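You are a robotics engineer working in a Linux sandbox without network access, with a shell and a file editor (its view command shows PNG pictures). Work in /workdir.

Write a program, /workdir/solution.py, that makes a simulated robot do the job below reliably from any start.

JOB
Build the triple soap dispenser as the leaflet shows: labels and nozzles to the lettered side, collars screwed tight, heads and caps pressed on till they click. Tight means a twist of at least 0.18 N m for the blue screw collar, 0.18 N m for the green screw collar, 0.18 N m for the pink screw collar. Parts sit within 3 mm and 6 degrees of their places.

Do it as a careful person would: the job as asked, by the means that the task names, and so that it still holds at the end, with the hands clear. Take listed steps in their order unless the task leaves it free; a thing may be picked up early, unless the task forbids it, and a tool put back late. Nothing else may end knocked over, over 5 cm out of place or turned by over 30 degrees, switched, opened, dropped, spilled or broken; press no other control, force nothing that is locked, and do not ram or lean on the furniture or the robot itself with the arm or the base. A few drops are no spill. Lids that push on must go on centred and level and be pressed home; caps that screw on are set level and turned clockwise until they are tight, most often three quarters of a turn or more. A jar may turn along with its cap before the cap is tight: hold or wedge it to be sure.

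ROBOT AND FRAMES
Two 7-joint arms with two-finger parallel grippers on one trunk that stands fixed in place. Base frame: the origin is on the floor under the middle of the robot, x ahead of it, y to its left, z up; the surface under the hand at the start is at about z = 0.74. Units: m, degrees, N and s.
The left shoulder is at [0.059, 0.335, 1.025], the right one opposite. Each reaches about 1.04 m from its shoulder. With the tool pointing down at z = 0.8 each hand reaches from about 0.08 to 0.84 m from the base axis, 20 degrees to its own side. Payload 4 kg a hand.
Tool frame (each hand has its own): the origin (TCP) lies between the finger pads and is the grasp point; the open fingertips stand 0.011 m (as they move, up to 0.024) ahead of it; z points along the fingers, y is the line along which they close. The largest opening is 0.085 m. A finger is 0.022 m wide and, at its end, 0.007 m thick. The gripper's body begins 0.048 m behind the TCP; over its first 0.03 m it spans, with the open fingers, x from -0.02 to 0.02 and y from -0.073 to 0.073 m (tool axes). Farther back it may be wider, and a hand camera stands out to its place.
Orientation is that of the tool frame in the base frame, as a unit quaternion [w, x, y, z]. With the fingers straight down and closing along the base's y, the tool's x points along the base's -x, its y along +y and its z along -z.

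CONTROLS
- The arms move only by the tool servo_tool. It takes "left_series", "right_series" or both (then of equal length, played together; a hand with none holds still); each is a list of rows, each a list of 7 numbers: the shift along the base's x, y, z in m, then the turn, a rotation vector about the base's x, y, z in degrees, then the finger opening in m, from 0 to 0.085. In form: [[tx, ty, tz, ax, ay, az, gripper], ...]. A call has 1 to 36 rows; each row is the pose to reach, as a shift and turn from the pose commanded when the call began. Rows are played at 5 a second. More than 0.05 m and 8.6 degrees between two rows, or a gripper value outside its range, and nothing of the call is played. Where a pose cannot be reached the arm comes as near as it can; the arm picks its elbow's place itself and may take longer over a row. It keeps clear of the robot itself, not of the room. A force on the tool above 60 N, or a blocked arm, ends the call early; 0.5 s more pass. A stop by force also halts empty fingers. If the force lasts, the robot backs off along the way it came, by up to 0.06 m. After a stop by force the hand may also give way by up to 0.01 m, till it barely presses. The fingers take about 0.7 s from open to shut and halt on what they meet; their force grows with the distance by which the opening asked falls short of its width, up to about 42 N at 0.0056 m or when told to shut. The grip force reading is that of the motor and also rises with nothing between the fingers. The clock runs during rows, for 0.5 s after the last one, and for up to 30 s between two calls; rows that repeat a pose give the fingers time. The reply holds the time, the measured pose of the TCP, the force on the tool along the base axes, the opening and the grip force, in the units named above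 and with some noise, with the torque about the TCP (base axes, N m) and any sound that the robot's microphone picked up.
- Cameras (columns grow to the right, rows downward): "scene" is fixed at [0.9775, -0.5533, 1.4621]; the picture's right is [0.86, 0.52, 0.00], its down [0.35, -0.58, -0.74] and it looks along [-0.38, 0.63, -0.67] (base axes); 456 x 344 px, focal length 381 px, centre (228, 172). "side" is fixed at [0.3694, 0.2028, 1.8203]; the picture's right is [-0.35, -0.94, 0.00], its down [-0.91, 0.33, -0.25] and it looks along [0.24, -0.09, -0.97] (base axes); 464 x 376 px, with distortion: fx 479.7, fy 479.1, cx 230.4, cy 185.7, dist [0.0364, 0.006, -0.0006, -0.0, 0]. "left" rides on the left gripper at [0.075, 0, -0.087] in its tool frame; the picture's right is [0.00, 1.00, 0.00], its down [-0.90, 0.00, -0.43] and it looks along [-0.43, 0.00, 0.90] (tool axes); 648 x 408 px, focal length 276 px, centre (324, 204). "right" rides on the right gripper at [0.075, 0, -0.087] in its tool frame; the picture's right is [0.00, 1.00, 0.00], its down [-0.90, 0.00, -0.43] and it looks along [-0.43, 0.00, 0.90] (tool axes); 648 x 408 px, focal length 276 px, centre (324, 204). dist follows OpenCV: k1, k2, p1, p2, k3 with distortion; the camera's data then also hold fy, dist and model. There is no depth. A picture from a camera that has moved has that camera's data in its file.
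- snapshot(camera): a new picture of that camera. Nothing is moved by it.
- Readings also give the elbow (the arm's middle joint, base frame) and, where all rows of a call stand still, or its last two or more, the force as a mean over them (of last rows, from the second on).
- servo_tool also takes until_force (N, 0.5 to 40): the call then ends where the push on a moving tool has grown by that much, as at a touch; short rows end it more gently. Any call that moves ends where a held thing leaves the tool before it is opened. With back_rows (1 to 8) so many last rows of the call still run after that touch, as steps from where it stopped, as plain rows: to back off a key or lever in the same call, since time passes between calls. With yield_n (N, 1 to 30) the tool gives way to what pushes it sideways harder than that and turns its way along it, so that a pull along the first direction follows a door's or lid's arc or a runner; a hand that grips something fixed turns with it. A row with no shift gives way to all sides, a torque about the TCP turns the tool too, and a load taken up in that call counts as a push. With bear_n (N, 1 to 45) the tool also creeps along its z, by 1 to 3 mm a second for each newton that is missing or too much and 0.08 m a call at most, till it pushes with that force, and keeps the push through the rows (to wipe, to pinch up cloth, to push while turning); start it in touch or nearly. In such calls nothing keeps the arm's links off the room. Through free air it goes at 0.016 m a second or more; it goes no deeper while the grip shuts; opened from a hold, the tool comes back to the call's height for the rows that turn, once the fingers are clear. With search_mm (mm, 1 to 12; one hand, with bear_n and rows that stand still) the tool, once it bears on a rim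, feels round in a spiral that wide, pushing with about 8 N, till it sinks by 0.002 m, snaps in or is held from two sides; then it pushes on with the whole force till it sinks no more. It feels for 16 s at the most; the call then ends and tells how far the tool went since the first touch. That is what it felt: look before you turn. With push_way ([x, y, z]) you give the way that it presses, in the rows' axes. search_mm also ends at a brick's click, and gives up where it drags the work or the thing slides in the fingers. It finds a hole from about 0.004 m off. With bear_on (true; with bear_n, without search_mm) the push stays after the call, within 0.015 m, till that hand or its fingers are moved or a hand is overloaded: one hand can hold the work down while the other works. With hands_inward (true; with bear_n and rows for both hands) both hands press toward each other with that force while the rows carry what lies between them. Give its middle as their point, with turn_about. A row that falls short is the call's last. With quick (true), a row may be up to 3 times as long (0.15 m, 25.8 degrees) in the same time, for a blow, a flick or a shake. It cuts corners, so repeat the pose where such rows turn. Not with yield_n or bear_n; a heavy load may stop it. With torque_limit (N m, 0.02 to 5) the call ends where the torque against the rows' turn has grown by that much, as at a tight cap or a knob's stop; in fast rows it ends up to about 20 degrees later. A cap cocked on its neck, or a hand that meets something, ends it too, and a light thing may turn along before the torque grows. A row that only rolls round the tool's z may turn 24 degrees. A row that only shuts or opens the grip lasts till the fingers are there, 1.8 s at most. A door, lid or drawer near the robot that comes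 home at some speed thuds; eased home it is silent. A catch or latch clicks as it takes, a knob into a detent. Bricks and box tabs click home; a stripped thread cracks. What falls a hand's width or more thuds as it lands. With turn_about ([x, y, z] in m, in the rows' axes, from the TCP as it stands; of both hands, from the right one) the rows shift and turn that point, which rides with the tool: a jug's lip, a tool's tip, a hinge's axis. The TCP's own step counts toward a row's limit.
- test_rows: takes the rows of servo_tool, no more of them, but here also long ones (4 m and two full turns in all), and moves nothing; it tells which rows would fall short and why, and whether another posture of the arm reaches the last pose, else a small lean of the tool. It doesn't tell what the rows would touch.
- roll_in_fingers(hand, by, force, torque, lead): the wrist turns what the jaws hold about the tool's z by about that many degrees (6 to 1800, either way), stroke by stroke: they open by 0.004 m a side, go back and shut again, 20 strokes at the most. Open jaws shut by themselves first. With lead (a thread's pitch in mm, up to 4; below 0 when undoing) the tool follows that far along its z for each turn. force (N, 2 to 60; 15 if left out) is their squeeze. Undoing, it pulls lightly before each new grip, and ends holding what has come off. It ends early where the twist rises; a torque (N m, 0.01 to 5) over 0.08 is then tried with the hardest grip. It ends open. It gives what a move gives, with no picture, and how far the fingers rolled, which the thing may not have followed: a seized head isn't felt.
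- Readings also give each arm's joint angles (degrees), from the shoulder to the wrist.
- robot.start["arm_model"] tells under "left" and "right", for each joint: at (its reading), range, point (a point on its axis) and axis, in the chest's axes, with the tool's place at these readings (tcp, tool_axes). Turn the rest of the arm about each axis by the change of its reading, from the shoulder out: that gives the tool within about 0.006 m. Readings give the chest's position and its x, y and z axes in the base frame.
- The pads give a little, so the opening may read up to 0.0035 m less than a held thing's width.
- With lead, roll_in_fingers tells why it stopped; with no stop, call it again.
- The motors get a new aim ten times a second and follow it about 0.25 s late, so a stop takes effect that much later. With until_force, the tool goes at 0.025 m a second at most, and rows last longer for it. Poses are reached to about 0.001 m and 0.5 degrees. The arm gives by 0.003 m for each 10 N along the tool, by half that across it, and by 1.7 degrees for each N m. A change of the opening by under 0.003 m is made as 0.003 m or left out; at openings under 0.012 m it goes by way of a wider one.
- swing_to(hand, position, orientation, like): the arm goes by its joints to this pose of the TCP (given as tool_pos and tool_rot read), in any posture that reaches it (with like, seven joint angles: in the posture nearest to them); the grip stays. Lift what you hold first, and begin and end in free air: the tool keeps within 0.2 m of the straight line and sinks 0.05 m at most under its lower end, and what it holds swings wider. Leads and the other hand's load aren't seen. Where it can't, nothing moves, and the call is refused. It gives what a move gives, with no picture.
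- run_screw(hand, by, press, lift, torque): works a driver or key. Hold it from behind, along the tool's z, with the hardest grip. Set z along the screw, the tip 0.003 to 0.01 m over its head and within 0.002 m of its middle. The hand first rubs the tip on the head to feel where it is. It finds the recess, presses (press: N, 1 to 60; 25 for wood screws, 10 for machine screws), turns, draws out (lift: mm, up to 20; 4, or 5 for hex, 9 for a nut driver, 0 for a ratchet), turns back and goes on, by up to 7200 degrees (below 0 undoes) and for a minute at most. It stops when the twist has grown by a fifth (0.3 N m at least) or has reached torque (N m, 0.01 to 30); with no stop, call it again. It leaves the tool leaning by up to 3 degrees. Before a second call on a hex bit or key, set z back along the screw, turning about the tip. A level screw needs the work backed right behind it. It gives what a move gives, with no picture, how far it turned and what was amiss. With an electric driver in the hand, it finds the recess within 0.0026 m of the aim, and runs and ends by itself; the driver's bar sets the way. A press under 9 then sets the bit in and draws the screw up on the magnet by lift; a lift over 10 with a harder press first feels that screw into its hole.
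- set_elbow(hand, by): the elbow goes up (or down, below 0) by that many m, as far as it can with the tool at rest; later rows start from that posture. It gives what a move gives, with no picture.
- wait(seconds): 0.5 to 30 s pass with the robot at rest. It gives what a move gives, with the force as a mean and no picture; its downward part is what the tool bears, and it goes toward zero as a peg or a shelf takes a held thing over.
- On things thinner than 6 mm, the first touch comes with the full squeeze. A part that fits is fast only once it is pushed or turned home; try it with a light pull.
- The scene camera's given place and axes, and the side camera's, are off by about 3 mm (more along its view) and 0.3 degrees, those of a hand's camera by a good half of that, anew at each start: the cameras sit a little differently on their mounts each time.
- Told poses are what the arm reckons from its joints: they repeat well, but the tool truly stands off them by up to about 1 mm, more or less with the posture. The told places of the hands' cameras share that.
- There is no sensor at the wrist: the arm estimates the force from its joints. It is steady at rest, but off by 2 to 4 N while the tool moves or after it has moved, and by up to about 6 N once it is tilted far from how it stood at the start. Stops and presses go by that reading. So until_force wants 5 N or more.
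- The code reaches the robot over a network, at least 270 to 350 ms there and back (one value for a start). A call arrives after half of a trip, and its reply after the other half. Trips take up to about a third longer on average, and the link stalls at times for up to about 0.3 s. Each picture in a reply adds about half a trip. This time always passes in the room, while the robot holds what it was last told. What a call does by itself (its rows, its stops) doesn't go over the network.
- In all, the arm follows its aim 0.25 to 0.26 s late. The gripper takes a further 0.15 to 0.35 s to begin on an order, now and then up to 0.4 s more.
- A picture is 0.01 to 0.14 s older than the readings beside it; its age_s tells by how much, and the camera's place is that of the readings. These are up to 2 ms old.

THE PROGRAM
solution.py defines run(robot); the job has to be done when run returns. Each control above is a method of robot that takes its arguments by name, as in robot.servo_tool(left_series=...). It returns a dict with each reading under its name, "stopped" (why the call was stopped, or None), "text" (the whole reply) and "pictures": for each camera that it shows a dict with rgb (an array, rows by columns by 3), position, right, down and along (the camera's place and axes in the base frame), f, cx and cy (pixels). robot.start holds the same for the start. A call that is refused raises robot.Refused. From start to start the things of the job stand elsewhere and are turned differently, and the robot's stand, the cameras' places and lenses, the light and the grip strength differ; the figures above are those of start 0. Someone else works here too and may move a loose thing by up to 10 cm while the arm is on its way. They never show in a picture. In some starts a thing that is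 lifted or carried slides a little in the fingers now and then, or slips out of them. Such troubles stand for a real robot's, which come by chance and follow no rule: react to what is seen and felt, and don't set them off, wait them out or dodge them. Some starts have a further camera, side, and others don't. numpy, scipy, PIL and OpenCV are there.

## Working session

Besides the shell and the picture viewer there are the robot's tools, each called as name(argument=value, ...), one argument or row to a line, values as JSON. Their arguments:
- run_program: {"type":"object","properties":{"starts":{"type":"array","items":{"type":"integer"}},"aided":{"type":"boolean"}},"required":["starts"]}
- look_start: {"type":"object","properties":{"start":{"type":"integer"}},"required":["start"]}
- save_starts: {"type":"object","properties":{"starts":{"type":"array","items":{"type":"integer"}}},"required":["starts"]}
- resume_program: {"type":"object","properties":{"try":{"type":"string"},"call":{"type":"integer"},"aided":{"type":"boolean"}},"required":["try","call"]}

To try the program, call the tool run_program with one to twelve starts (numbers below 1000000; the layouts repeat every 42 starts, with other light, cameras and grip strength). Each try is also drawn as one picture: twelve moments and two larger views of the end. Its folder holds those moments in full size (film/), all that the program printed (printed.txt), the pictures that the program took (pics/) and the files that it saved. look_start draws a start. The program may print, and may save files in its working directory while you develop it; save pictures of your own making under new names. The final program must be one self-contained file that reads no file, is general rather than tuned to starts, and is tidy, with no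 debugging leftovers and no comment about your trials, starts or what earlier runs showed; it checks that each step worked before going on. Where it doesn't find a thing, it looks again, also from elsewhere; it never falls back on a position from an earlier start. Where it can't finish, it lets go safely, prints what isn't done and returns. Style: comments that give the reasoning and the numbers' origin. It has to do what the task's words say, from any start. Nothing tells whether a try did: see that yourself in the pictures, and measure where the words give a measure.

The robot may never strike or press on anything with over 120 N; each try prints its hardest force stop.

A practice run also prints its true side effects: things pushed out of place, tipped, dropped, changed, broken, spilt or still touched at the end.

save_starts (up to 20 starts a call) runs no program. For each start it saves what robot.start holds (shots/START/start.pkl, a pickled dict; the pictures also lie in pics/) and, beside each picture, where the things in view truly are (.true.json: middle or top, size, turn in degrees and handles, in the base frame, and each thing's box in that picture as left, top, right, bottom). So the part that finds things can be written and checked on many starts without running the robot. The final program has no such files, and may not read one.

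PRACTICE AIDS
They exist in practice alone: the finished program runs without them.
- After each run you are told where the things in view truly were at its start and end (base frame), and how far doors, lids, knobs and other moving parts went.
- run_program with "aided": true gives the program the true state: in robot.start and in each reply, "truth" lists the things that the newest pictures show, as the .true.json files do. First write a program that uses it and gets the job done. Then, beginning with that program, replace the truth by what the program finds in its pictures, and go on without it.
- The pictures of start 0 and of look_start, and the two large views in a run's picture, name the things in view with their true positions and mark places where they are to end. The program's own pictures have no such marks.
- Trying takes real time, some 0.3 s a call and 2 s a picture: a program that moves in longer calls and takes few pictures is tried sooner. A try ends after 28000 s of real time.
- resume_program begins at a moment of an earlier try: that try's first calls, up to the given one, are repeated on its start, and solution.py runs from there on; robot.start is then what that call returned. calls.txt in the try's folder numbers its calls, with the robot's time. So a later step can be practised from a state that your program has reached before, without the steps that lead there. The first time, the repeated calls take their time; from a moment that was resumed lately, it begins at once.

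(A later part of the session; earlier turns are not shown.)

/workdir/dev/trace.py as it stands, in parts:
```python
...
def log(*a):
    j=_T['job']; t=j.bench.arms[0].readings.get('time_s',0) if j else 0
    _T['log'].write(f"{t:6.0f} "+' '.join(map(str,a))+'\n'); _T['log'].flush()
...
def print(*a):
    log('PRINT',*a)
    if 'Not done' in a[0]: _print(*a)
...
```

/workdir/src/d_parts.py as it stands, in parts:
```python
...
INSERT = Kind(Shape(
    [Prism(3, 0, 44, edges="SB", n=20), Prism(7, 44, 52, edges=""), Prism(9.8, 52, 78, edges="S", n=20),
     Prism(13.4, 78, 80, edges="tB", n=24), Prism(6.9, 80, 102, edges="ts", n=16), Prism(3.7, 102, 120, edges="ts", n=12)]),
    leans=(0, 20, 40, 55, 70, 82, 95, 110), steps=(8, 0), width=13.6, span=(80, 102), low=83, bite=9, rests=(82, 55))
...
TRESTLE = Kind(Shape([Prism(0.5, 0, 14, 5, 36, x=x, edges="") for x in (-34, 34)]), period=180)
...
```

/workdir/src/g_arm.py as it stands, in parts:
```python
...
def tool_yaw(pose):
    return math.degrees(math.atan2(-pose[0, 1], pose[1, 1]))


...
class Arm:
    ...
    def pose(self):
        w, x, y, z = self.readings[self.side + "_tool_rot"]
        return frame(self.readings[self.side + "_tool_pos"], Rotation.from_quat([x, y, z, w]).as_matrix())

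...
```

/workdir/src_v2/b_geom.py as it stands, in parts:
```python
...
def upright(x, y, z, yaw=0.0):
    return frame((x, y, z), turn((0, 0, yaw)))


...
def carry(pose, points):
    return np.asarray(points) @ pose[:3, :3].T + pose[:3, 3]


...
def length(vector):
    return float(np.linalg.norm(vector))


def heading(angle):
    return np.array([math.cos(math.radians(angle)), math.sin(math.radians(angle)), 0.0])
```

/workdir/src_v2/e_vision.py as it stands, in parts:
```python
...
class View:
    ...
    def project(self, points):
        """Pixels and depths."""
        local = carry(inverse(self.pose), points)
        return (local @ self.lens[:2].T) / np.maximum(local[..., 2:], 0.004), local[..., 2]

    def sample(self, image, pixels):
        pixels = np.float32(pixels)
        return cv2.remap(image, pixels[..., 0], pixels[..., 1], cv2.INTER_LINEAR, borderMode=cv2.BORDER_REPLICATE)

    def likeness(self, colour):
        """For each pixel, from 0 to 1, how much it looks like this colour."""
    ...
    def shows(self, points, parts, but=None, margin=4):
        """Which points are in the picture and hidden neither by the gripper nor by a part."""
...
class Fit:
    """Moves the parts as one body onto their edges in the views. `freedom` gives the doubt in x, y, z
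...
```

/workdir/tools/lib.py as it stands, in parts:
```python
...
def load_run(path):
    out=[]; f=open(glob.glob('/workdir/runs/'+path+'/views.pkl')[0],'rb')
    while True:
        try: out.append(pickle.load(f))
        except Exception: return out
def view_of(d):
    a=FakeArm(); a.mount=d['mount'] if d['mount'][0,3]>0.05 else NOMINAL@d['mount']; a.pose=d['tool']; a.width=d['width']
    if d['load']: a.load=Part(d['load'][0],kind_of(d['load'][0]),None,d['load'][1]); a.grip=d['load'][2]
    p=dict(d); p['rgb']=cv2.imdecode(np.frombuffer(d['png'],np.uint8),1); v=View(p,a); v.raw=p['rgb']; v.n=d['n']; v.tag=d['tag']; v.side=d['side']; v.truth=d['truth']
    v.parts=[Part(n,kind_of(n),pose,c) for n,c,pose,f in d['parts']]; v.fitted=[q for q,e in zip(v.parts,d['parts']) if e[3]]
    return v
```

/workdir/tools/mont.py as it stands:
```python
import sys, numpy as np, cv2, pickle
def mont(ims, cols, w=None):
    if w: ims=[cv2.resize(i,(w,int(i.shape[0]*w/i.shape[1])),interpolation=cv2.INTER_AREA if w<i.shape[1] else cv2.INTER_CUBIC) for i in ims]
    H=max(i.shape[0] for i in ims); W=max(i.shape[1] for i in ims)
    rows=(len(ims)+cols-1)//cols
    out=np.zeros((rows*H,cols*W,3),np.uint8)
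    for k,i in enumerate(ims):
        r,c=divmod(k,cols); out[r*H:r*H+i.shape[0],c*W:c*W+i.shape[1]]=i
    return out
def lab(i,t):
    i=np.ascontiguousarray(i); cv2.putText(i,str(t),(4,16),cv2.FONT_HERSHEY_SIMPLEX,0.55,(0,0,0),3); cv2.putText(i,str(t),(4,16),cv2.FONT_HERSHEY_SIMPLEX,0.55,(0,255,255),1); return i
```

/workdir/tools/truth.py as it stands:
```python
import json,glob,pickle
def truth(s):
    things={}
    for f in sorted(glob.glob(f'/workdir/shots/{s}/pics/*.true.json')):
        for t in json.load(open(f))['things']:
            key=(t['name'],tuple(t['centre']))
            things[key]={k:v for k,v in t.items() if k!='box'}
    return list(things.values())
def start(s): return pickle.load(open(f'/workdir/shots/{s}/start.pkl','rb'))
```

```bash
cd /workdir; sed -n 519,537p runs/028_start117/log.txt | cut -c1-220; cat tools/showviews.py tools/showheld.py tools/showat.py; cat tools/lib.py tools/rebench.py
```

```text
  1303 TAKE insert left cost 7.9 tilt 37 -45 lean 82 0 roll 90 130
  1307 travel 21 [1.02  0.953 0.947] back
  1315 # 139 left take true-lying [-0.8 -0.2 -0.6] tilt 82 / 82
  1315 refit insert [-0.2 -0.1  0. ] 0.77 79
  1315 refit pink collar [1.7 0.9 0. ] 1.0 66
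  1324 # 140 left take true-lying [-0.6 -0.  -0.6] tilt 82 / 82
  1324 refit insert [ 0.1  0.1 -0.2] 0.73 83
  1328 travel 21 [0.832 0.874 1.002] 
  1337 # 141 left put true-held [16.3  2.3 16.3] tilt 22 yaw 0
  1337 build [-0.2 -0.7  0. ] 0.79 213 [0.1  0.11 0.07]
  1341 # 142 left put true-held [16.1  1.7 16.8] tilt 21 yaw 0
  1341 build [ 0.  -0.  -0.1] 0.76 449 [0.06 0.07 0.05]
  1346 aim [-0.5  0. ] [-0.   0.  -0.2]
  1353 TOUCH 0 5.9 [ 0.8 -2.1] [-2.6 -0.4  2.3]
  1357 # 143 left check_fitted 
  1357 build [-0.   0.3  0.3] 0.71 300 [0.07 0.07 0.05]
  1357 refit insert [-0.1  0.4  0. ] 0.54 81
  1357 FITTED insert [-0.1  0.4] -0.0 False
  1357 TAKE blue collar right cost 2.0 tilt 0 0 lean 0 0 roll 161 163
exec(open('/workdir/tools/lib.py').read())
D=load_run(sys.argv[1]); ims=[]
for n in sys.argv[2:]:
    v=view_of(D[int(n)]); im=overlay(v,v.parts*int(os.environ.get('O',0)),zoom=1)
    ims.append(lab(im,n))
    if os.environ.get('T'): print(n,[(t['name'],t['centre'],t['tilt']) for t in v.truth if os.environ['T'] in t['name']])
cv2.imwrite('/workdir/view/held.png',np.vstack([np.hstack((ims+[0*ims[0]]*3)[k:k+2]) for k in range(0,len(ims),2)]))
exec(open('/workdir/tools/lib.py').read())
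ims=[]
for a in sys.argv[2:]:
    run,n=a.split(':'); D=load_run(run); v=view_of(D[int(n)])
    foc=carry(v.held[0].pose,v.held[0].kind.middle) if v.held else None
    half=int(sys.argv[1])
    ims.append(overlay(v,v.held+v.fitted,foc,half,600/2/half,others=v.parts,reach=0.003))
cv2.imwrite('/workdir/view/held.png',np.vstack([np.hstack((ims+[0*ims[0]]*3)[k:k+3]) for k in range(0,len(ims),3)]))
exec(open('/workdir/tools/lib.py').read())
# showat.py half kindname run:n ... : crop around the fitted part of this kind nearest the tool
ims=[]; half=int(sys.argv[1]); cache={}
for a in sys.argv[3:]:
    run,n=a.split(':'); D=cache.setdefault(run,None) or load_run(run); cache[run]=D; v=view_of(D[int(n)])
    q=min((p for p in v.parts if sys.argv[2] in p.name),key=lambda p:length(p.pose[:2,3]-v.tool[:2,3]))
    foc=carry(q.pose,(0,0,q.kind.shape.height-0.01)) if q.kind is not STAND else v.tool[:3,3]-(0,0,0.03)
    ims.append(overlay(v,(v.held+v.fitted)*int(os.environ.get('O',1)),foc,half,600/2/half,others=v.parts,reach=0.002))
cv2.imwrite('/workdir/view/held.png',np.vstack([np.hstack((ims+[0*ims[0]]*3)[k:k+3]) for k in range(0,len(ims),3)]))
import sys,time,glob,pickle,os; sys.path.insert(0,'/workdir/tools')
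from truth import *
from mont import *
VERB=[0]
def log(*a):
    if VERB[0]: print('    ',*a)
for f in sorted(glob.glob('/workdir/src/*.py'))+['/workdir/dev/truthworld.py']: exec(compile(open(f).read(),f,'exec'))
NOMINAL=frame((0.075,0,-0.087),turn((-20,-20,88.33)))
class FakeArm:
    def __init__(s): s.mount=NOMINAL.copy(); s.load=None
def mkview(p,arms):
    a=arms.setdefault(p['side'],FakeArm()); a.pose=p['tool']; a.width=p['width']; v=View(p,a); v.raw=p['rgb']; v.side=p['side']; v.tag=p.get('tag'); return v
def survey(s):
    d=pickle.load(open(glob.glob(f'/workdir/runs/018_start{s}/survey.pkl')[0],'rb')); arms={}
    V=[mkview(p,arms) for p in d['pics'] if p['side']!='scene']
    return V,arms,parts_from_truth(truth(s))
SS=[0,5,7,10,14,19,23,24,29,33,37,41]
def overlay(v,parts,focus=None,half=None,zoom=3,others=None,reach=0.002):
    im=np.uint8(np.clip(v.rgb*165,0,255))[...,::-1]
    if focus is None: x0=y0=0; x1,y1=v.size
    else:
        c=v.project(np.array([focus]))[0][0]; x0,y0=int(c[0]-half),int(c[1]-half); x1,y1=x0+2*half,y0+2*half
    M=np.array([[zoom,0,-x0*zoom+(zoom-1)/2],[0,zoom,-y0*zoom+(zoom-1)/2]],float)
    out=cv2.warpAffine(np.ascontiguousarray(im),M,(int((x1-x0)*zoom),int((y1-y0)*zoom)),flags=cv2.INTER_CUBIC)
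    for p in parts:
        e=Edges(p,v,reach,parts if others is None else others)
        if len(e.off)==0: continue
        px=v.project(e.points)[0]@M[:,:2].T+M[:,2]
        for q,o,w in zip(px,e.off,e.weight):
            cv2.circle(out,(int(q[0]*16),int(q[1]*16)),20,(0,255,0) if abs(o)<1 and w>.3 else (0,255,255) if w<=.3 else (0,0,255),-1,cv2.LINE_AA,4)
    return out
KINDS={'bottle':BOTTLE,'yoke':YOKE,'cap':CAP,'insert':INSERT,'collar':COLLAR,'head':HEAD,'stand':STAND,'rack':RACK,'rest':TRESTLE}
def kind_of(n): return KINDS[n.split()[-1]]
def load_run(path):
    out=[]; f=open(glob.glob('/workdir/runs/'+path+'/views.pkl')[0],'rb')
    while True:
        try: out.append(pickle.load(f))
        except Exception: return out
def view_of(d):
    a=FakeArm(); a.mount=d['mount'] if d['mount'][0,3]>0.05 else NOMINAL@d['mount']; a.pose=d['tool']; a.width=d['width']
    if d['load']: a.load=Part(d['load'][0],kind_of(d['load'][0]),None,d['load'][1]); a.grip=d['load'][2]
    p=dict(d); p['rgb']=cv2.imdecode(np.frombuffer(d['png'],np.uint8),1); v=View(p,a); v.raw=p['rgb']; v.n=d['n']; v.tag=d['tag']; v.side=d['side']; v.truth=d['truth']
    v.parts=[Part(n,kind_of(n),pose,c) for n,c,pose,f in d['parts']]; v.fitted=[q for q,e in zip(v.parts,d['parts']) if e[3]]
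    return v
exec(open('/workdir/tools/lib.py').read())
class Rob:
    Refused=KeyError
    def __init__(s,st): s.start=st
def rebench(run,n):
    """Job with the bench as it was believed at view n of this run."""
    D=load_run(run); job=Job(Rob(start(int(run.split('start')[-1])%42))); b=job.bench
    b.room=Room([view_of(d) for d in D if d['tag']=='survey'])
    pool=b.loose+[b.stand,b.rack,b.trestle]
    for name,colour,pose,fitted in D[n]['parts']:
        p=next(p for p in pool if p.name==name and p.pose is None); p.pose=pose; p.front_known=True
        if fitted and p is not b.stand: b.loose.remove(p); b.fitted.append(p); p.racked=False
    for a in b.arms:
        a.view=view_of([d for d in D[:n+1] if d['side']==a.side][-1]); a.mount=a.view.arm.mount; a.view.arm=a
        t=a.view.tool if a.side==D[n]['side'] else a.facing(PARK[a.side],160); x,y,z,w=Rotation.from_matrix(t[:3,:3]).as_quat()
        a.readings[a.side+'_tool_pos']=t[:3,3]; a.readings[a.side+'_tool_rot']=[w,x,y,z]
    return job,b,D
def desc(plan):
    if not plan: return None
    p=plan.part; return f"{p.name} {plan.arm.side[0]} c{plan.cost:.0f} t{tool_tilt(p.pose@plan.hold):.0f}>{tool_tilt(plan.end@plan.hold):.0f} l{lean_of(p.pose):.0f}>{lean_of(plan.end):.0f}"
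```

```bash
cd /workdir; export OMP_NUM_THREADS=1 OPENBLAS_NUM_THREADS=1; O=1 T=insert python tools/showviews.py 028_start117 140 141 142 143
```

```text
Traceback (most recent call last):
  File "/workdir/tools/showviews.py", line 4, in <module>
    v=view_of(D[int(n)]); im=overlay(v,v.parts*int(os.environ.get('O',0)),zoom=1)
                             ~~~~~~~^^^^^^^^^^^^^^^^^^^^^^^^^^^^^^^^^^^^^^^^^^^^^
  File "<string>", line 26, in overlay
  File "/workdir/src/e_vision.py", line 115, in __init__
    points, across, hole, outline, seen = shape.edges(carry(inverse(part.pose), eye))
                                          ~~~~~~~~~~~^^^^^^^^^^^^^^^^^^^^^^^^^^^^^^^^
  File "/workdir/src/c_shape.py", line 130, in edges
    rows = np.concatenate(rows)
ValueError: need at least one array to concatenate
```

View /workdir/view/held.png

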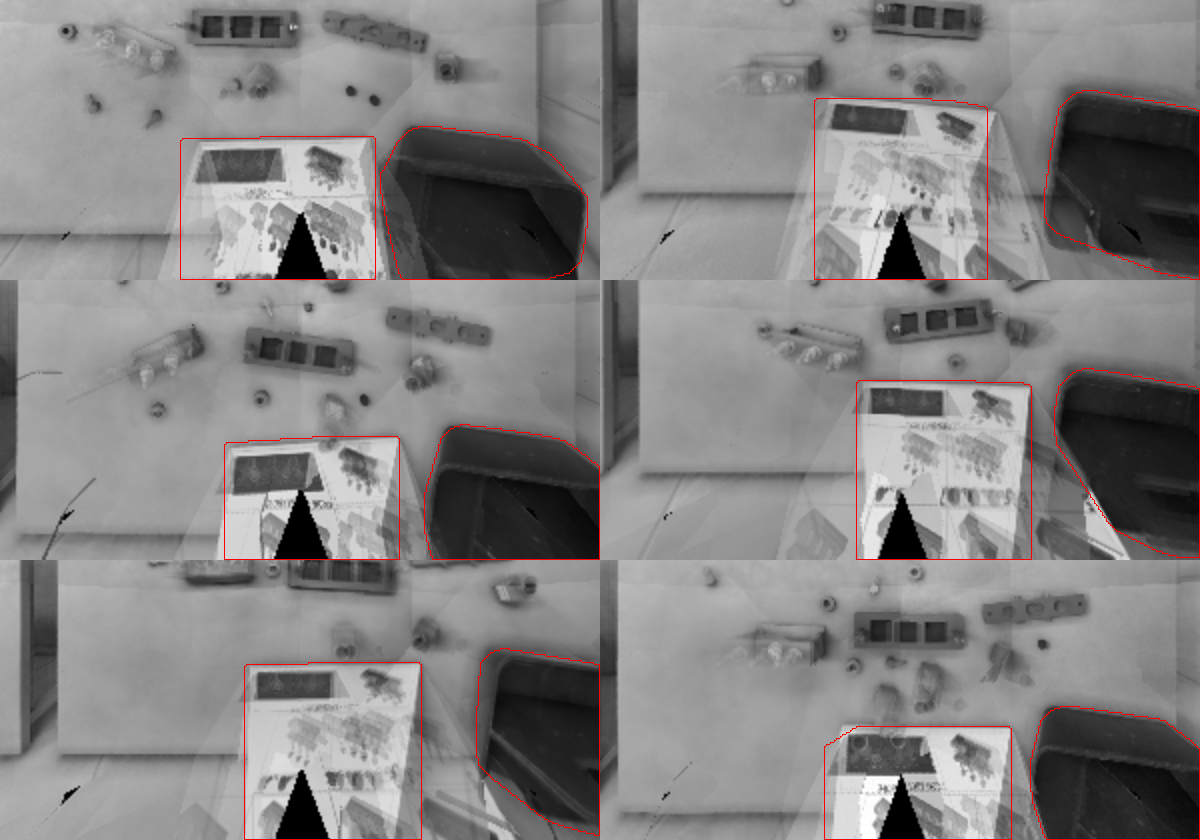

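```bash
cd /workdir; export OMP_NUM_THREADS=1 OPENBLAS_NUM_THREADS=1; sed -i 's/^    for p in parts:\n        e=Edges/XX/' tools/lib.py; python - <<'E'
s=open('/workdir/tools/lib.py').read()
s=s.replace("    for p in parts:\n        e=Edges","    for p in parts:\n        if p.kind is TRESTLE: continue\n        e=Edges")
open('/workdir/tools/lib.py','w').write(s)
s=open('/workdir/tools/showviews.py').read()
s=s.replace("v.parts*int","(v.parts+v.held)*int").replace("if os.environ['T'] in t['name']])","if os.environ['T'] in t['name']])")
open('/workdir/tools/showviews.py','w').write(s)
E
O=1 T=insert python tools/showviews.py 028_start117 140 141 142 143
```

```text
140 [('pump insert', [0.675, -0.158, 0.843], 0), ('pump insert', [0.575, -0.059, 0.751], 82), ('pump insert', [0.609, -0.181, 0.843], 0)]
141 [('pump insert', [0.674, -0.159, 0.843], 0), ('pump insert', [0.744, -0.16, 0.955], 22), ('pump insert', [0.609, -0.181, 0.843], 0)]
142 [('pump insert', [0.674, -0.159, 0.843], 0), ('pump insert', [0.745, -0.16, 0.932], 21), ('pump insert', [0.609, -0.181, 0.843], 0)]
143 [('pump insert', [0.674, -0.159, 0.843], 0), ('pump insert', [0.82, -0.248, 0.751], 82), ('pump insert', [0.609, -0.181, 0.843], 0)]
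```

View /workdir/view/held.png

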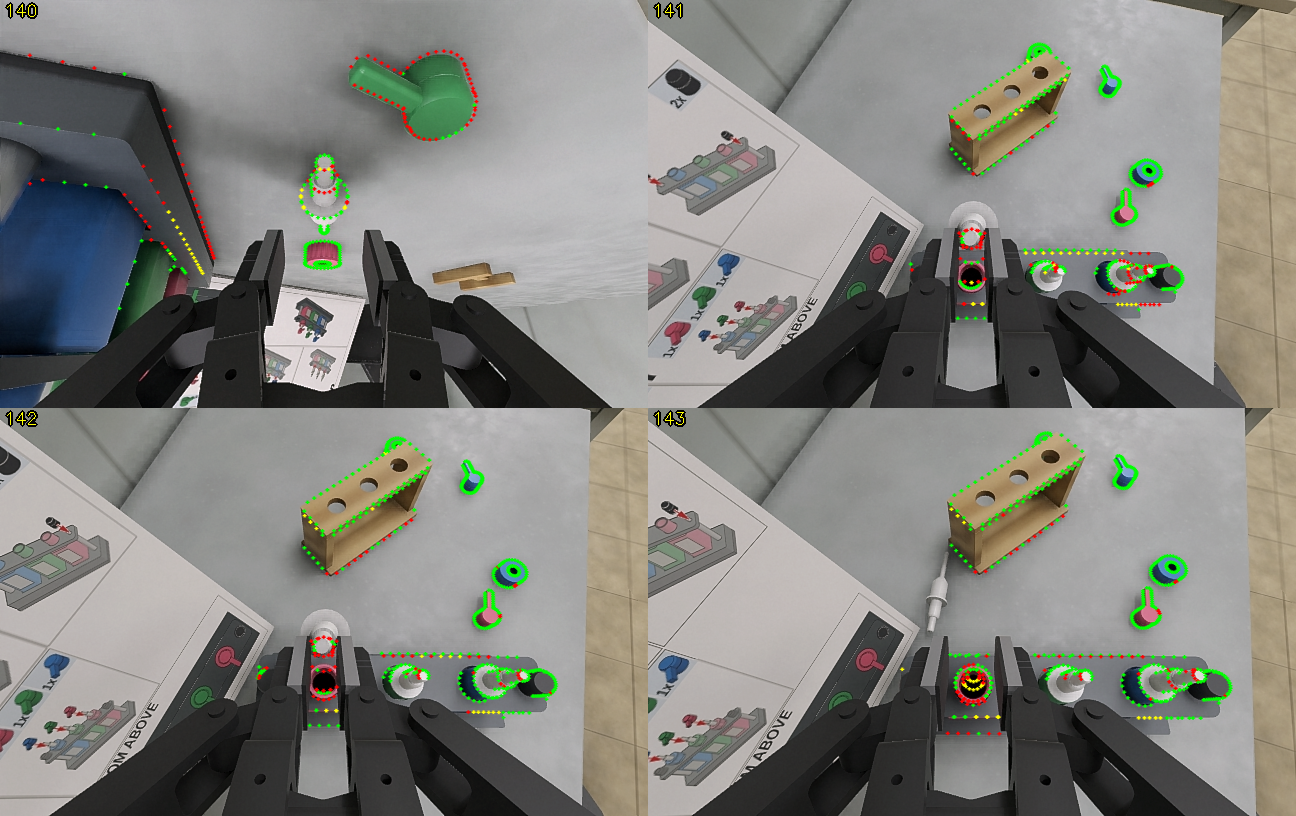

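```bash
cd /workdir; export OMP_NUM_THREADS=1 OPENBLAS_NUM_THREADS=1; cat src/c_shape.py | sed -n 1,140p; cat > tools/t_insert.py <<'E'
exec(open('/workdir/tools/lib.py').read())
ring=np.array([(*r*heading(a)[:2],0.080) for r in (0.009,0.0115) for a in range(0,360,15)])
for run in sorted(glob.glob('/workdir/runs/02[5-9]_start*/views.pkl')):
    name=run.split('/')[-2]; D=load_run(name); held=[]; fit=[]; last=None
    for d in D:
        if d['load'] and d['load'][0]=='insert' and d['tag']=='put':
            v=view_of(d); seat=v.held[0].pose
            f=Fit(v.held,[v],v.parts,(0.0005,0.0003,0.0005,1,1,0),0.002,upright(*carry(seat,(0,0,INSERT.low)),tool_yaw(v.tool)))
            held.append(f"{f.support:.2f}/{f.count}"); last='insert'
        elif d['load']: last=None
        if d['tag']=='check_fitted' and last:
            v=view_of(d); q=min((p for p in v.fitted if p.kind is INSERT),key=lambda p:length(p.pose[:2,3]-v.tool[:2,3]))
            pts=carry(q.pose,ring); sh=v.shows(pts,v.parts,but=q); px=v.project(pts[sh])[0][None]
            b=v.sample(v.likeness('bare'),px).mean() if sh.any() else -1
            fit.append(f"{b:.2f}/{sh.sum()}"); last=None
    print(name,' '.join(held[1::2]),'|',' '.join(fit))
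E
python tools/t_insert.py
```

```text
# ------------------------------------------------------------------------------------------------
# Shapes: every part is a few upright prisms. The same model serves for seeing and for clearance.
# ------------------------------------------------------------------------------------------------

class Prism:
    """A rectangle of half sides a, b at (x, y), widened all round by r, from z0 up to z1; with no
    rectangle it is a cylinder. Sizes are given in mm. `edges` names the edges that show well
    enough to fit on: t(op), b(ottom), s(ides), in capitals if only where they form the outline
    or, of a hole, only from beneath."""

    def __init__(self, r, z0, z1, a=0.0, b=0.0, x=0.0, y=0.0, edges="TBS", n=28):
        self.r, self.z0, self.z1 = r / 1e3, z0 / 1e3, z1 / 1e3
        self.half, self.mid = np.array([a, b]) / 1e3, np.array([x, y]) / 1e3
        self.edges, self.side_count = edges, max(2, n // 4)
        self.ring, self.out = self.ring_of(n)
        round_corner = [self.r * heading(angle)[:2] for angle in range(15, 360, 30)]
        self.corners = np.array([[*(self.mid + np.sign(p) * self.half + p), z] for p in round_corner for z in (self.z0, self.z1)])

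    def ring_of(self, n):
        """About n points round the cross-section, with their outward normals."""
        points, normals = [], []
        if not self.half.any():
            normals = [heading(360 * k / n)[:2] for k in range(n)]
            points = [self.r * normal for normal in normals]
        else:
            for side in range(4):
                normal, along = heading(90 * side)[:2], heading(90 * side + 90)[:2]
                reach, span = self.half[side % 2], self.half[1 - side % 2]
                count = max(1, round(n * span / self.half.sum() / 2))
                for k in range(count):
                    points.append(normal * (reach + self.r) + along * span * ((2 * k + 1) / count - 1) * 0.94)
                    normals.append(normal)
        return np.array(points) + self.mid, np.array(normals)

    def flat_distance(self, xy):
        """Signed distance from the cross-section."""
        d = np.abs(xy - self.mid) - self.half
        return np.linalg.norm(np.maximum(d, 0), axis=-1) + np.minimum(d.max(axis=-1), 0) - self.r

    def distance(self, points):
        flat = self.flat_distance(points[..., :2])
        up = np.maximum(self.z0 - points[..., 2], points[..., 2] - self.z1)
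        return np.hypot(np.maximum(flat, 0), np.maximum(up, 0)) + np.minimum(np.maximum(flat, up), 0)

    def side_lines(self, eye):
        """The two upright lines where the wall turns away from the eye: foot points and normals."""
        to_eye = eye[:2] - self.mid
        lines = []
        for sign in (1, -1):
            corner = np.zeros(2)
            for _ in range(3):
                way = to_eye - corner
                spread = math.acos(min(1.0, self.r / max(length(way), 1e-6)))
                normal = heading(math.degrees(math.atan2(way[1], way[0]) + sign * spread))[:2]
                corner = np.sign(normal) * self.half
            lines.append((self.mid + corner + self.r * normal, normal))
        return lines


class Shape:
    """Solids less holes. `look` tells how its outline stands out: by 'hue', as 'dark', or 'any' way.
    Edges behind the shape `blind` are not used."""

    def __init__(self, solids, holes=(), look="any", blind=None):
        self.solids, self.holes, self.look, self.blind = solids, holes, look, blind
        self.height = max(s.z1 for s in solids)
        self.radius = max(length(np.abs(s.mid) + s.half) + s.r for s in solids)

    def distance(self, points):
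        return np.min([s.distance(points) for s in self.solids], axis=0)

    def surface(self, spacing=0.005):
        """Points all over the tops and walls, to keep the gripper away from."""
        points = []
        for s in self.solids:
            rim = s.ring_of(math.ceil((8 * s.half.sum() + 2 * math.pi * s.r) / spacing) + 4)[0]
            for z in np.linspace(s.z0, s.z1, math.ceil((s.z1 - s.z0) / spacing) + 1):
                points.append(np.column_stack([rim, np.full(len(rim), z)]))
            x, y = (np.arange(-size, size, spacing) + spacing / 2 for size in s.half + s.r)
            top = np.stack(np.meshgrid(x + s.mid[0], y + s.mid[1], s.z1), axis=-1).reshape(-1, 3)
            points.append(top[s.flat_distance(top[:, :2]) < 0])
        points = np.concatenate(points)
        for h in self.holes:
            points = points[h.distance(points) > 0]
        return points

    def blocks(self, points, eye, beyond=0.0):
        """Whether the shape lies between each point and the eye, or up to `beyond` times as far
        behind the point. All in the shape's frame."""
        way = eye - points
        rise = np.where(np.abs(way[:, 2]) < 1e-9, 1e-9, way[:, 2])
        flat = np.maximum((way[:, :2] ** 2).sum(axis=1), 1e-12)
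        skin = 0.0002
        hit = np.zeros(len(points), bool)
        for s in self.solids:
            ends = (np.array([[s.z0 + skin], [s.z1 - skin]]) - points[:, 2]) / rise
            nearest = ((s.mid - points[:, :2]) * way[:, :2]).sum(axis=1) / flat
            reach = (length(s.half) + s.r) / np.sqrt(flat)
            first = np.maximum(np.maximum(ends.min(axis=0), nearest - reach), -beyond)
            last = np.minimum(np.minimum(ends.max(axis=0), nearest + reach), 1.0)
            test = np.flatnonzero((last > first) & ~hit)
            if len(test):
                t = first[test] + np.linspace(0, 1, 11)[:, None] * (last - first)[test]
                along = points[test] + t[..., None] * way[test]
                inside = s.flat_distance(along[..., :2]) < -skin
                for h in self.holes:
                    if h.z0 < s.z1 and h.z1 > s.z0:
                        inside &= h.distance(along) > skin
                hit[test] = inside.any(axis=0)
        return hit

    def edges(self, eye):
        """Edge points as seen from the eye: place, direction across the edge (out of the solid or
        hole), whether it is a hole's, and whether it is in sight. All in the shape's frame."""
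        rows = []
        for s in (*self.solids, *self.holes):
            hole = s in self.holes
            for letter in s.edges:
                if letter in "sS":
                    count = s.side_count
                    heights = s.z0 + (s.z1 - s.z0) * (np.arange(count) + 0.5) / count
                    for foot, normal in s.side_lines(eye):
                        rows.append(np.column_stack([np.tile(foot, (count, 1)), heights, np.tile(
                            [*normal, 0, 0, 0, 1, hole, letter == "S"], (count, 1))]))
                elif not (hole and letter == "B" and eye[2] > s.z0):
                    z, up = (s.z1, 1.0) if letter in "tT" else (s.z0, -1.0)
                    one = np.ones(len(s.ring))
                    rows.append(np.column_stack([s.ring, z * one, s.out, (0 if hole else up) * one, -s.out[:, 1],
                                                 s.out[:, 0], 0 * one, hole * one, (letter.isupper() and not hole) * one]))
        rows = np.concatenate(rows)
        points, outward, tangent = rows[:, :3], rows[:, 3:6], rows[:, 6:9]
        hole, outline_only = rows[:, 9] > 0, rows[:, 10] > 0
        across = np.cross(tangent, eye - points)
        across /= np.maximum(np.linalg.norm(across, axis=1, keepdims=True), 1e-9)
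        across *= np.where((across * outward).sum(axis=1) < 0, -1.0, 1.0)[:, None]
        outline = ~self.blocks(points + 0.0008 * across, eye, beyond=2.0) & ~hole
        seen = ~self.blocks(points, eye) & (outline | ~outline_only)
        if self.blind:
            seen &= ~self.blind.blocks(points, eye)
        return points, across, hole, outline, seen
027_start114 0.60/46 0.60/49 0.61/84 | 1.00/48 1.00/48 1.00/48
027_start115 0.73/57 0.70/57 0.58/40 | 0.98/48 1.00/48 0.96/48
027_start116  | 
027_start117 0.74/46 0.56/43 0.74/78 | 1.00/48 1.00/48 0.98/48
027_start118 0.60/47 0.49/47 0.78/83 | 1.00/48 1.00/48 1.00/48
027_start119  | 
027_start120  | 
027_start121 0.64/56 0.71/54 0.80/77 | 1.00/48 1.00/48 0.95/48
027_start122 0.67/55 0.68/57 0.72/79 | 0.95/48 0.98/48 1.00/48
027_start123  | 
028_start114 0.64/46 0.63/46 0.76/74 | 1.00/48 1.00/48 1.00/48
028_start116 0.64/46 0.59/46 0.61/38 | 0.91/48 0.88/48 0.93/48
028_start117 0.74/46 0.64/42 0.49/35 | 0.99/48 0.97/48 0.00/48
028_start119 0.64/45 0.71/55 0.61/39 | 1.00/48 1.00/48 0.99/48
028_start120 0.70/48 0.68/47 0.82/78 | 0.99/48 0.96/48 1.00/48
028_start121  | 
028_start122 0.72/54 0.60/54 0.75/80 | 1.00/48 1.00/48 1.00/48
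028_start123  | 
```

```bash
cd /workdir; python - <<'E'
import glob,collections,numpy as np
S=collections.defaultdict(list)
for f in sorted(glob.glob('runs/02[15-9]_start*/log.txt')):
    k=None
    for l in open(f):
        w=l.split()
        if len(w)>3 and w[1]=='TAKE': k=w[3] if w[3] in('bottle','collar','head') else w[2]
        if len(w)>3 and w[1]=='TOUCH':
            try: S[k].append(float(w[3]))
            except: pass
for k,v in S.items():
    v=np.sort(v); print(k,len(v),'low',v[:4],'pct',np.percentile(v,[10,50,90]).round(1),'high',v[-8:])
E
grep -n "DRAG" -A7 runs/028_start121/log.txt | cut -c1-200 | head -40; tail -5 runs/028_start121/log.txt | cut -c1-300
```

```text
bottle 169 low [-3.6 -1.2 -0.9 -0.8] pct [-0.3  5.3 21.3] high [22.  22.1 24.  24.1 24.2 24.4 24.8 27.7]
yoke 29 low [-4.6 -0.3 -0.2 -0.1] pct [-0.1  0.5 26. ] high [ 0.8  0.9 24.7 25.6 25.8 26.6 26.8 27.2]
cap 144 low [-1.9 -0.8 -0.4 -0.4] pct [-0.2  9.6 12.8] high [12.9 12.9 12.9 12.9 12.9 12.9 12.9 13. ]
insert 62 low [-0.1 -0.1 -0.1 -0.1] pct [0.1 0.5 1. ] high [0.9 1.  1.  1.6 2.6 3.6 4.1 5.9]
collar 101 low [-3.2 -0.5 -0.5 -0.4] pct [0.  0.5 9. ] high [ 9.1  9.1  9.1  9.2  9.2 30.7 31.1 31.3]
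head 85 low [-1.3 -1.2 -1.2 -1.1] pct [-0.3  0.3  9.5] high [9.5 9.5 9.6 9.6 9.6 9.6 9.6 9.7]
91:   171 DRAG blue bottle left 0 [0.611 0.317 0.764] [-0.   -0.06  0.  ]
92-   171 travel 26 [0.916 0.916 0.916] 
93-   194 PRINT Setback: dragged (test)
94-   198 travel 7 [0.927 0.924 0.92 ] 
95-   201 # 25 left look_at 
96-   201 sighting blue bottle 0.66 [0.617 0.294 0.75 ]
97-   201 travel 2 [0.92 0.92 0.92] 
98-   205 # 26 left look_at 
--
163:   400 DRAG blue bottle left 0 [0.609 0.312 0.766] [-0.   -0.06  0.  ]
164-   421 travel 31 [1.02  0.938 0.915] back
165-   441 travel 5 [0.927 0.924 0.919] 
166-   444 # 46 left look_at 
167-   444 sighting blue bottle 0.69 [0.617 0.294 0.75 ]
168-   444 travel 2 [0.918 0.918 0.918] 
169-   448 # 47 left look_at 
170-   448 travel 28 [0.919 0.919 0.921] 
--
176:   461 DRAG blue bottle left 0 [0.613 0.309 0.766] [-0.   -0.06  0.  ]
177-   461 travel 37 [0.919 0.918 0.916] 
178-   494 travel 5 [0.927 0.924 0.919] 
179-   498 # 50 left look_at 
180-   498 sighting blue bottle 0.69 [0.617 0.298 0.75 ]
181-   498 travel 2 [0.919 0.919 0.919] 
182-   501 # 51 left look_at 
183-   501 travel 28 [0.918 0.918 0.93 ] 
--
189:   515 DRAG blue bottle left 0 [0.609 0.31  0.766] [-0.   -0.06  0.  ]
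190-   515 travel 37 [0.92  0.918 0.916] 
191-   548 travel 5 [0.927 0.924 0.919] 
192-   551 # 54 left look_at 
193-   551 sighting blue bottle 0.69 [0.617 0.294 0.75 ]
194-   551 travel 2 [0.918 0.918 0.918] 
195-   555 # 55 left look_at 
196-   555 travel 28 [0.918 0.918 0.921] 
--
202:   568 DRAG blue bottle left 0 [0.613 0.306 0.766] [-0.   -0.06  0.  ]
203-   568 travel 37 [0.919 0.918 0.916] 
204-   600 travel 5 [0.927 0.924 0.919] 
205-   603 # 58 left look_at 
   936 FOUND blue bottle [0.612 0.267 0.765] 89
   936 DRAG blue bottle left 0 [0.612 0.267 0.765] [-0.   -0.06  0.  ]
   936 travel 36 [0.922 0.918 0.916] 
   967 PRINT Stopped, because it went wrong too often. Not done: blue bottle, green bottle, pink bottle, yoke, left cap, right cap, blue bottle's insert, green bottle's insert, pink bottle's insert, blue collar, green collar, pink collar, blue head, green head, pink head.
   971 END cpu 189
```

```bash
cd /workdir; cat > tools/touchstat.py <<'E'
import glob,collections,numpy as np,sys
S=collections.defaultdict(list)
for f in sorted(glob.glob('/workdir/runs/'+sys.argv[1]+'/log.txt')):
    k=None
    for l in open(f):
        w=l.split()
        if len(w)>3 and w[1]=='TAKE': k=w[3] if w[3] in('bottle','collar','head') else w[2]
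        if len(w)>3 and w[1]=='TOUCH':
            try: S[k].append(float(w[3]))
            except: pass
for k,v in S.items():
    v=np.sort(v); print(k,len(v),'low',v[:4],'pct',np.percentile(v,[10,50,90]).round(1),'high',v[-6:])
E
python tools/touchstat.py '02[78]_*'; export OMP_NUM_THREADS=1 OPENBLAS_NUM_THREADS=1; T=blue python tools/showviews.py 028_start121 46 47 | cut -c1-200
```

```text
bottle 60 low [-3.6 -1.2 -0.8 -0.5] pct [-0.4 -0.  18.4] high [18.5 18.5 18.7 18.7 18.7 19.2]
yoke 19 low [-4.6 -0.3 -0.2 -0.1] pct [-0.2  0.4 26. ] high [ 0.7 24.7 25.6 25.8 26.6 26.8]
cap 114 low [-1.9 -0.8 -0.4 -0.4] pct [-0.1  9.8 12.8] high [12.9 12.9 12.9 12.9 12.9 13. ]
insert 36 low [-0.1 -0.1  0.1  0.1] pct [0.2 0.4 2.1] high [1.  1.6 2.6 3.6 4.1 5.9]
collar 45 low [-3.2 -0.5 -0.5 -0.4] pct [-0.1  0.2  6.1] high [6.  6.2 6.5 6.6 6.7 6.9]
head 38 low [-1.3 -1.2 -1.2 -1.1] pct [-1.   0.2  0.5] high [0.5 0.5 0.6 0.6 0.7 0.8]
46 [('blue dispenser bottle', [0.611, 0.316, 0.764], 90), ('blue screw collar', [0.621, -0.252, 0.749], 0), ('blue pump head', [0.612, -0.154, 0.75], 0)]
47 [('blue dispenser bottle', [0.611, 0.316, 0.764], 90), ('blue screw collar', [0.621, -0.252, 0.749], 0), ('blue pump head', [0.612, -0.154, 0.75], 0)]
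```

View /workdir/view/held.png

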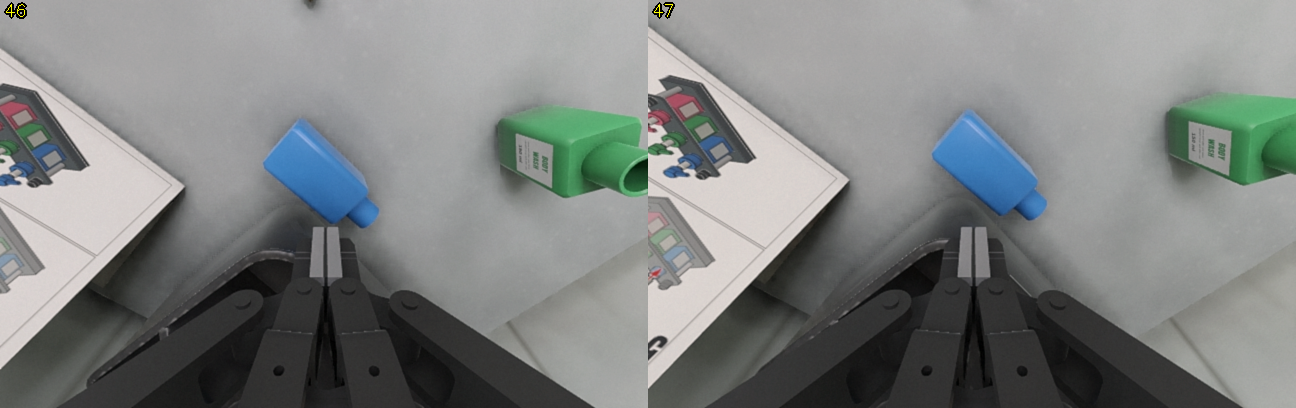

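```bash
cd /workdir; python tools/touchstat.py '028_*'; for s in 114 116 117 119 120 122 123; do echo $s $(grep -E "TAKE|TOUCH" runs/028_start$s/log.txt | awk '{if($2=="TAKE"){k=$3" "$4; l=$0} else if($4>2.5||$4<-2) printf "[%s %s] ",k,$4}'); done
```

```text
bottle 23 low [-3.6 -0.8 -0.4 -0.4] pct [-0.4 -0.1  2.8] high [ 0.1  0.2  0.2  3.5 17.2 17.3]
yoke 10 low [-4.6 -0.1  0.1  0.4] pct [-0.5  0.6 26.6] high [ 0.4  0.7 24.7 25.8 26.6 26.8]
cap 14 low [-1.9 -0.8 -0.2 -0.2] pct [-0.6  0.   3.8] high [0.  0.1 0.1 0.3 5.3 6.2]
insert 18 low [-0.1 -0.1  0.2  0.2] pct [0.1 0.5 1.5] high [0.6 0.6 1.  1.  2.6 5.9]
collar 24 low [-3.2 -0.5 -0.  -0. ] pct [0.  0.2 6.5] high [4.9 5.7 6.2 6.6 6.7 6.9]
head 16 low [-1.  -0.1 -0.1  0. ] pct [-0.1  0.2  0.6] high [0.2 0.3 0.3 0.5 0.7 0.8]
114 [cap left 6.2] [blue collar 6.7] [green collar 4.9] [green collar 6.2] [green collar 6.6] [pink collar 3.1]
116 [yoke left 25.8] [yoke left 24.7] [yoke left 26.8] [yoke left 26.6] [insert right 2.6]
117 [blue bottle -3.6] [pink bottle 3.5] [yoke right -4.6] [cap right 5.3] [insert left 5.9] [pink collar -3.2]
119 [pink bottle 17.3] [pink collar 6.9] [pink collar 5.7]
120
122
123 [green bottle 17.2]
```

```bash
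cd /workdir; grep -A8 -E "TAKE insert.*lean (82|55|7)" runs/02[5-8]*/log.txt | grep -E "TAKE|true-held|TOUCH|SET" | sed 's/runs\///; s/\/log.txt//' | cut -c1-130 | head -40
```

```text
027_start115:   845 TAKE insert right cost 8.1 tilt 37 -45 lean 82 0 roll 209 231
027_start115-   874 # 94 right put true-held [ 0.5  0.5 -0.3] tilt 0 yaw 0
027_start117:   793 TAKE insert right cost 7.8 tilt -37 45 lean 82 0 roll 226 279
027_start118:   878 TAKE insert right cost 16.0 tilt 15 16 lean 82 82 roll 12 47
027_start118-   907 SET DOWN -0.5
027_start121:  1101 TAKE insert right cost 7.6 tilt -44 38 lean 82 0 roll 216 254
027_start121-  1128 # 121 right put true-held [-0.3  0.6  1.4] tilt 1 yaw 0
027_start122:  1014 TAKE insert right cost 9.9 tilt -22 60 lean 82 0 roll 250 107
027_start122-  1055 # 116 right put true-held [-1.2  0.9  0. ] tilt 0 yaw 0
028_start116:  1066 TAKE insert right cost 7.3 tilt 37 -45 lean 82 0 roll 115 114
028_start116-  1094 # 111 right put true-held [-1.4  0.5  1.2] tilt 1 yaw 0
028_start117:  1303 TAKE insert left cost 7.9 tilt 37 -45 lean 82 0 roll 90 130
028_start117-  1337 # 141 left put true-held [16.3  2.3 16.3] tilt 22 yaw 0
028_start120:   977 TAKE insert right cost 15.6 tilt 0 1 lean 82 82 roll 158 99
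028_start120-  1005 SET DOWN 0.1
```

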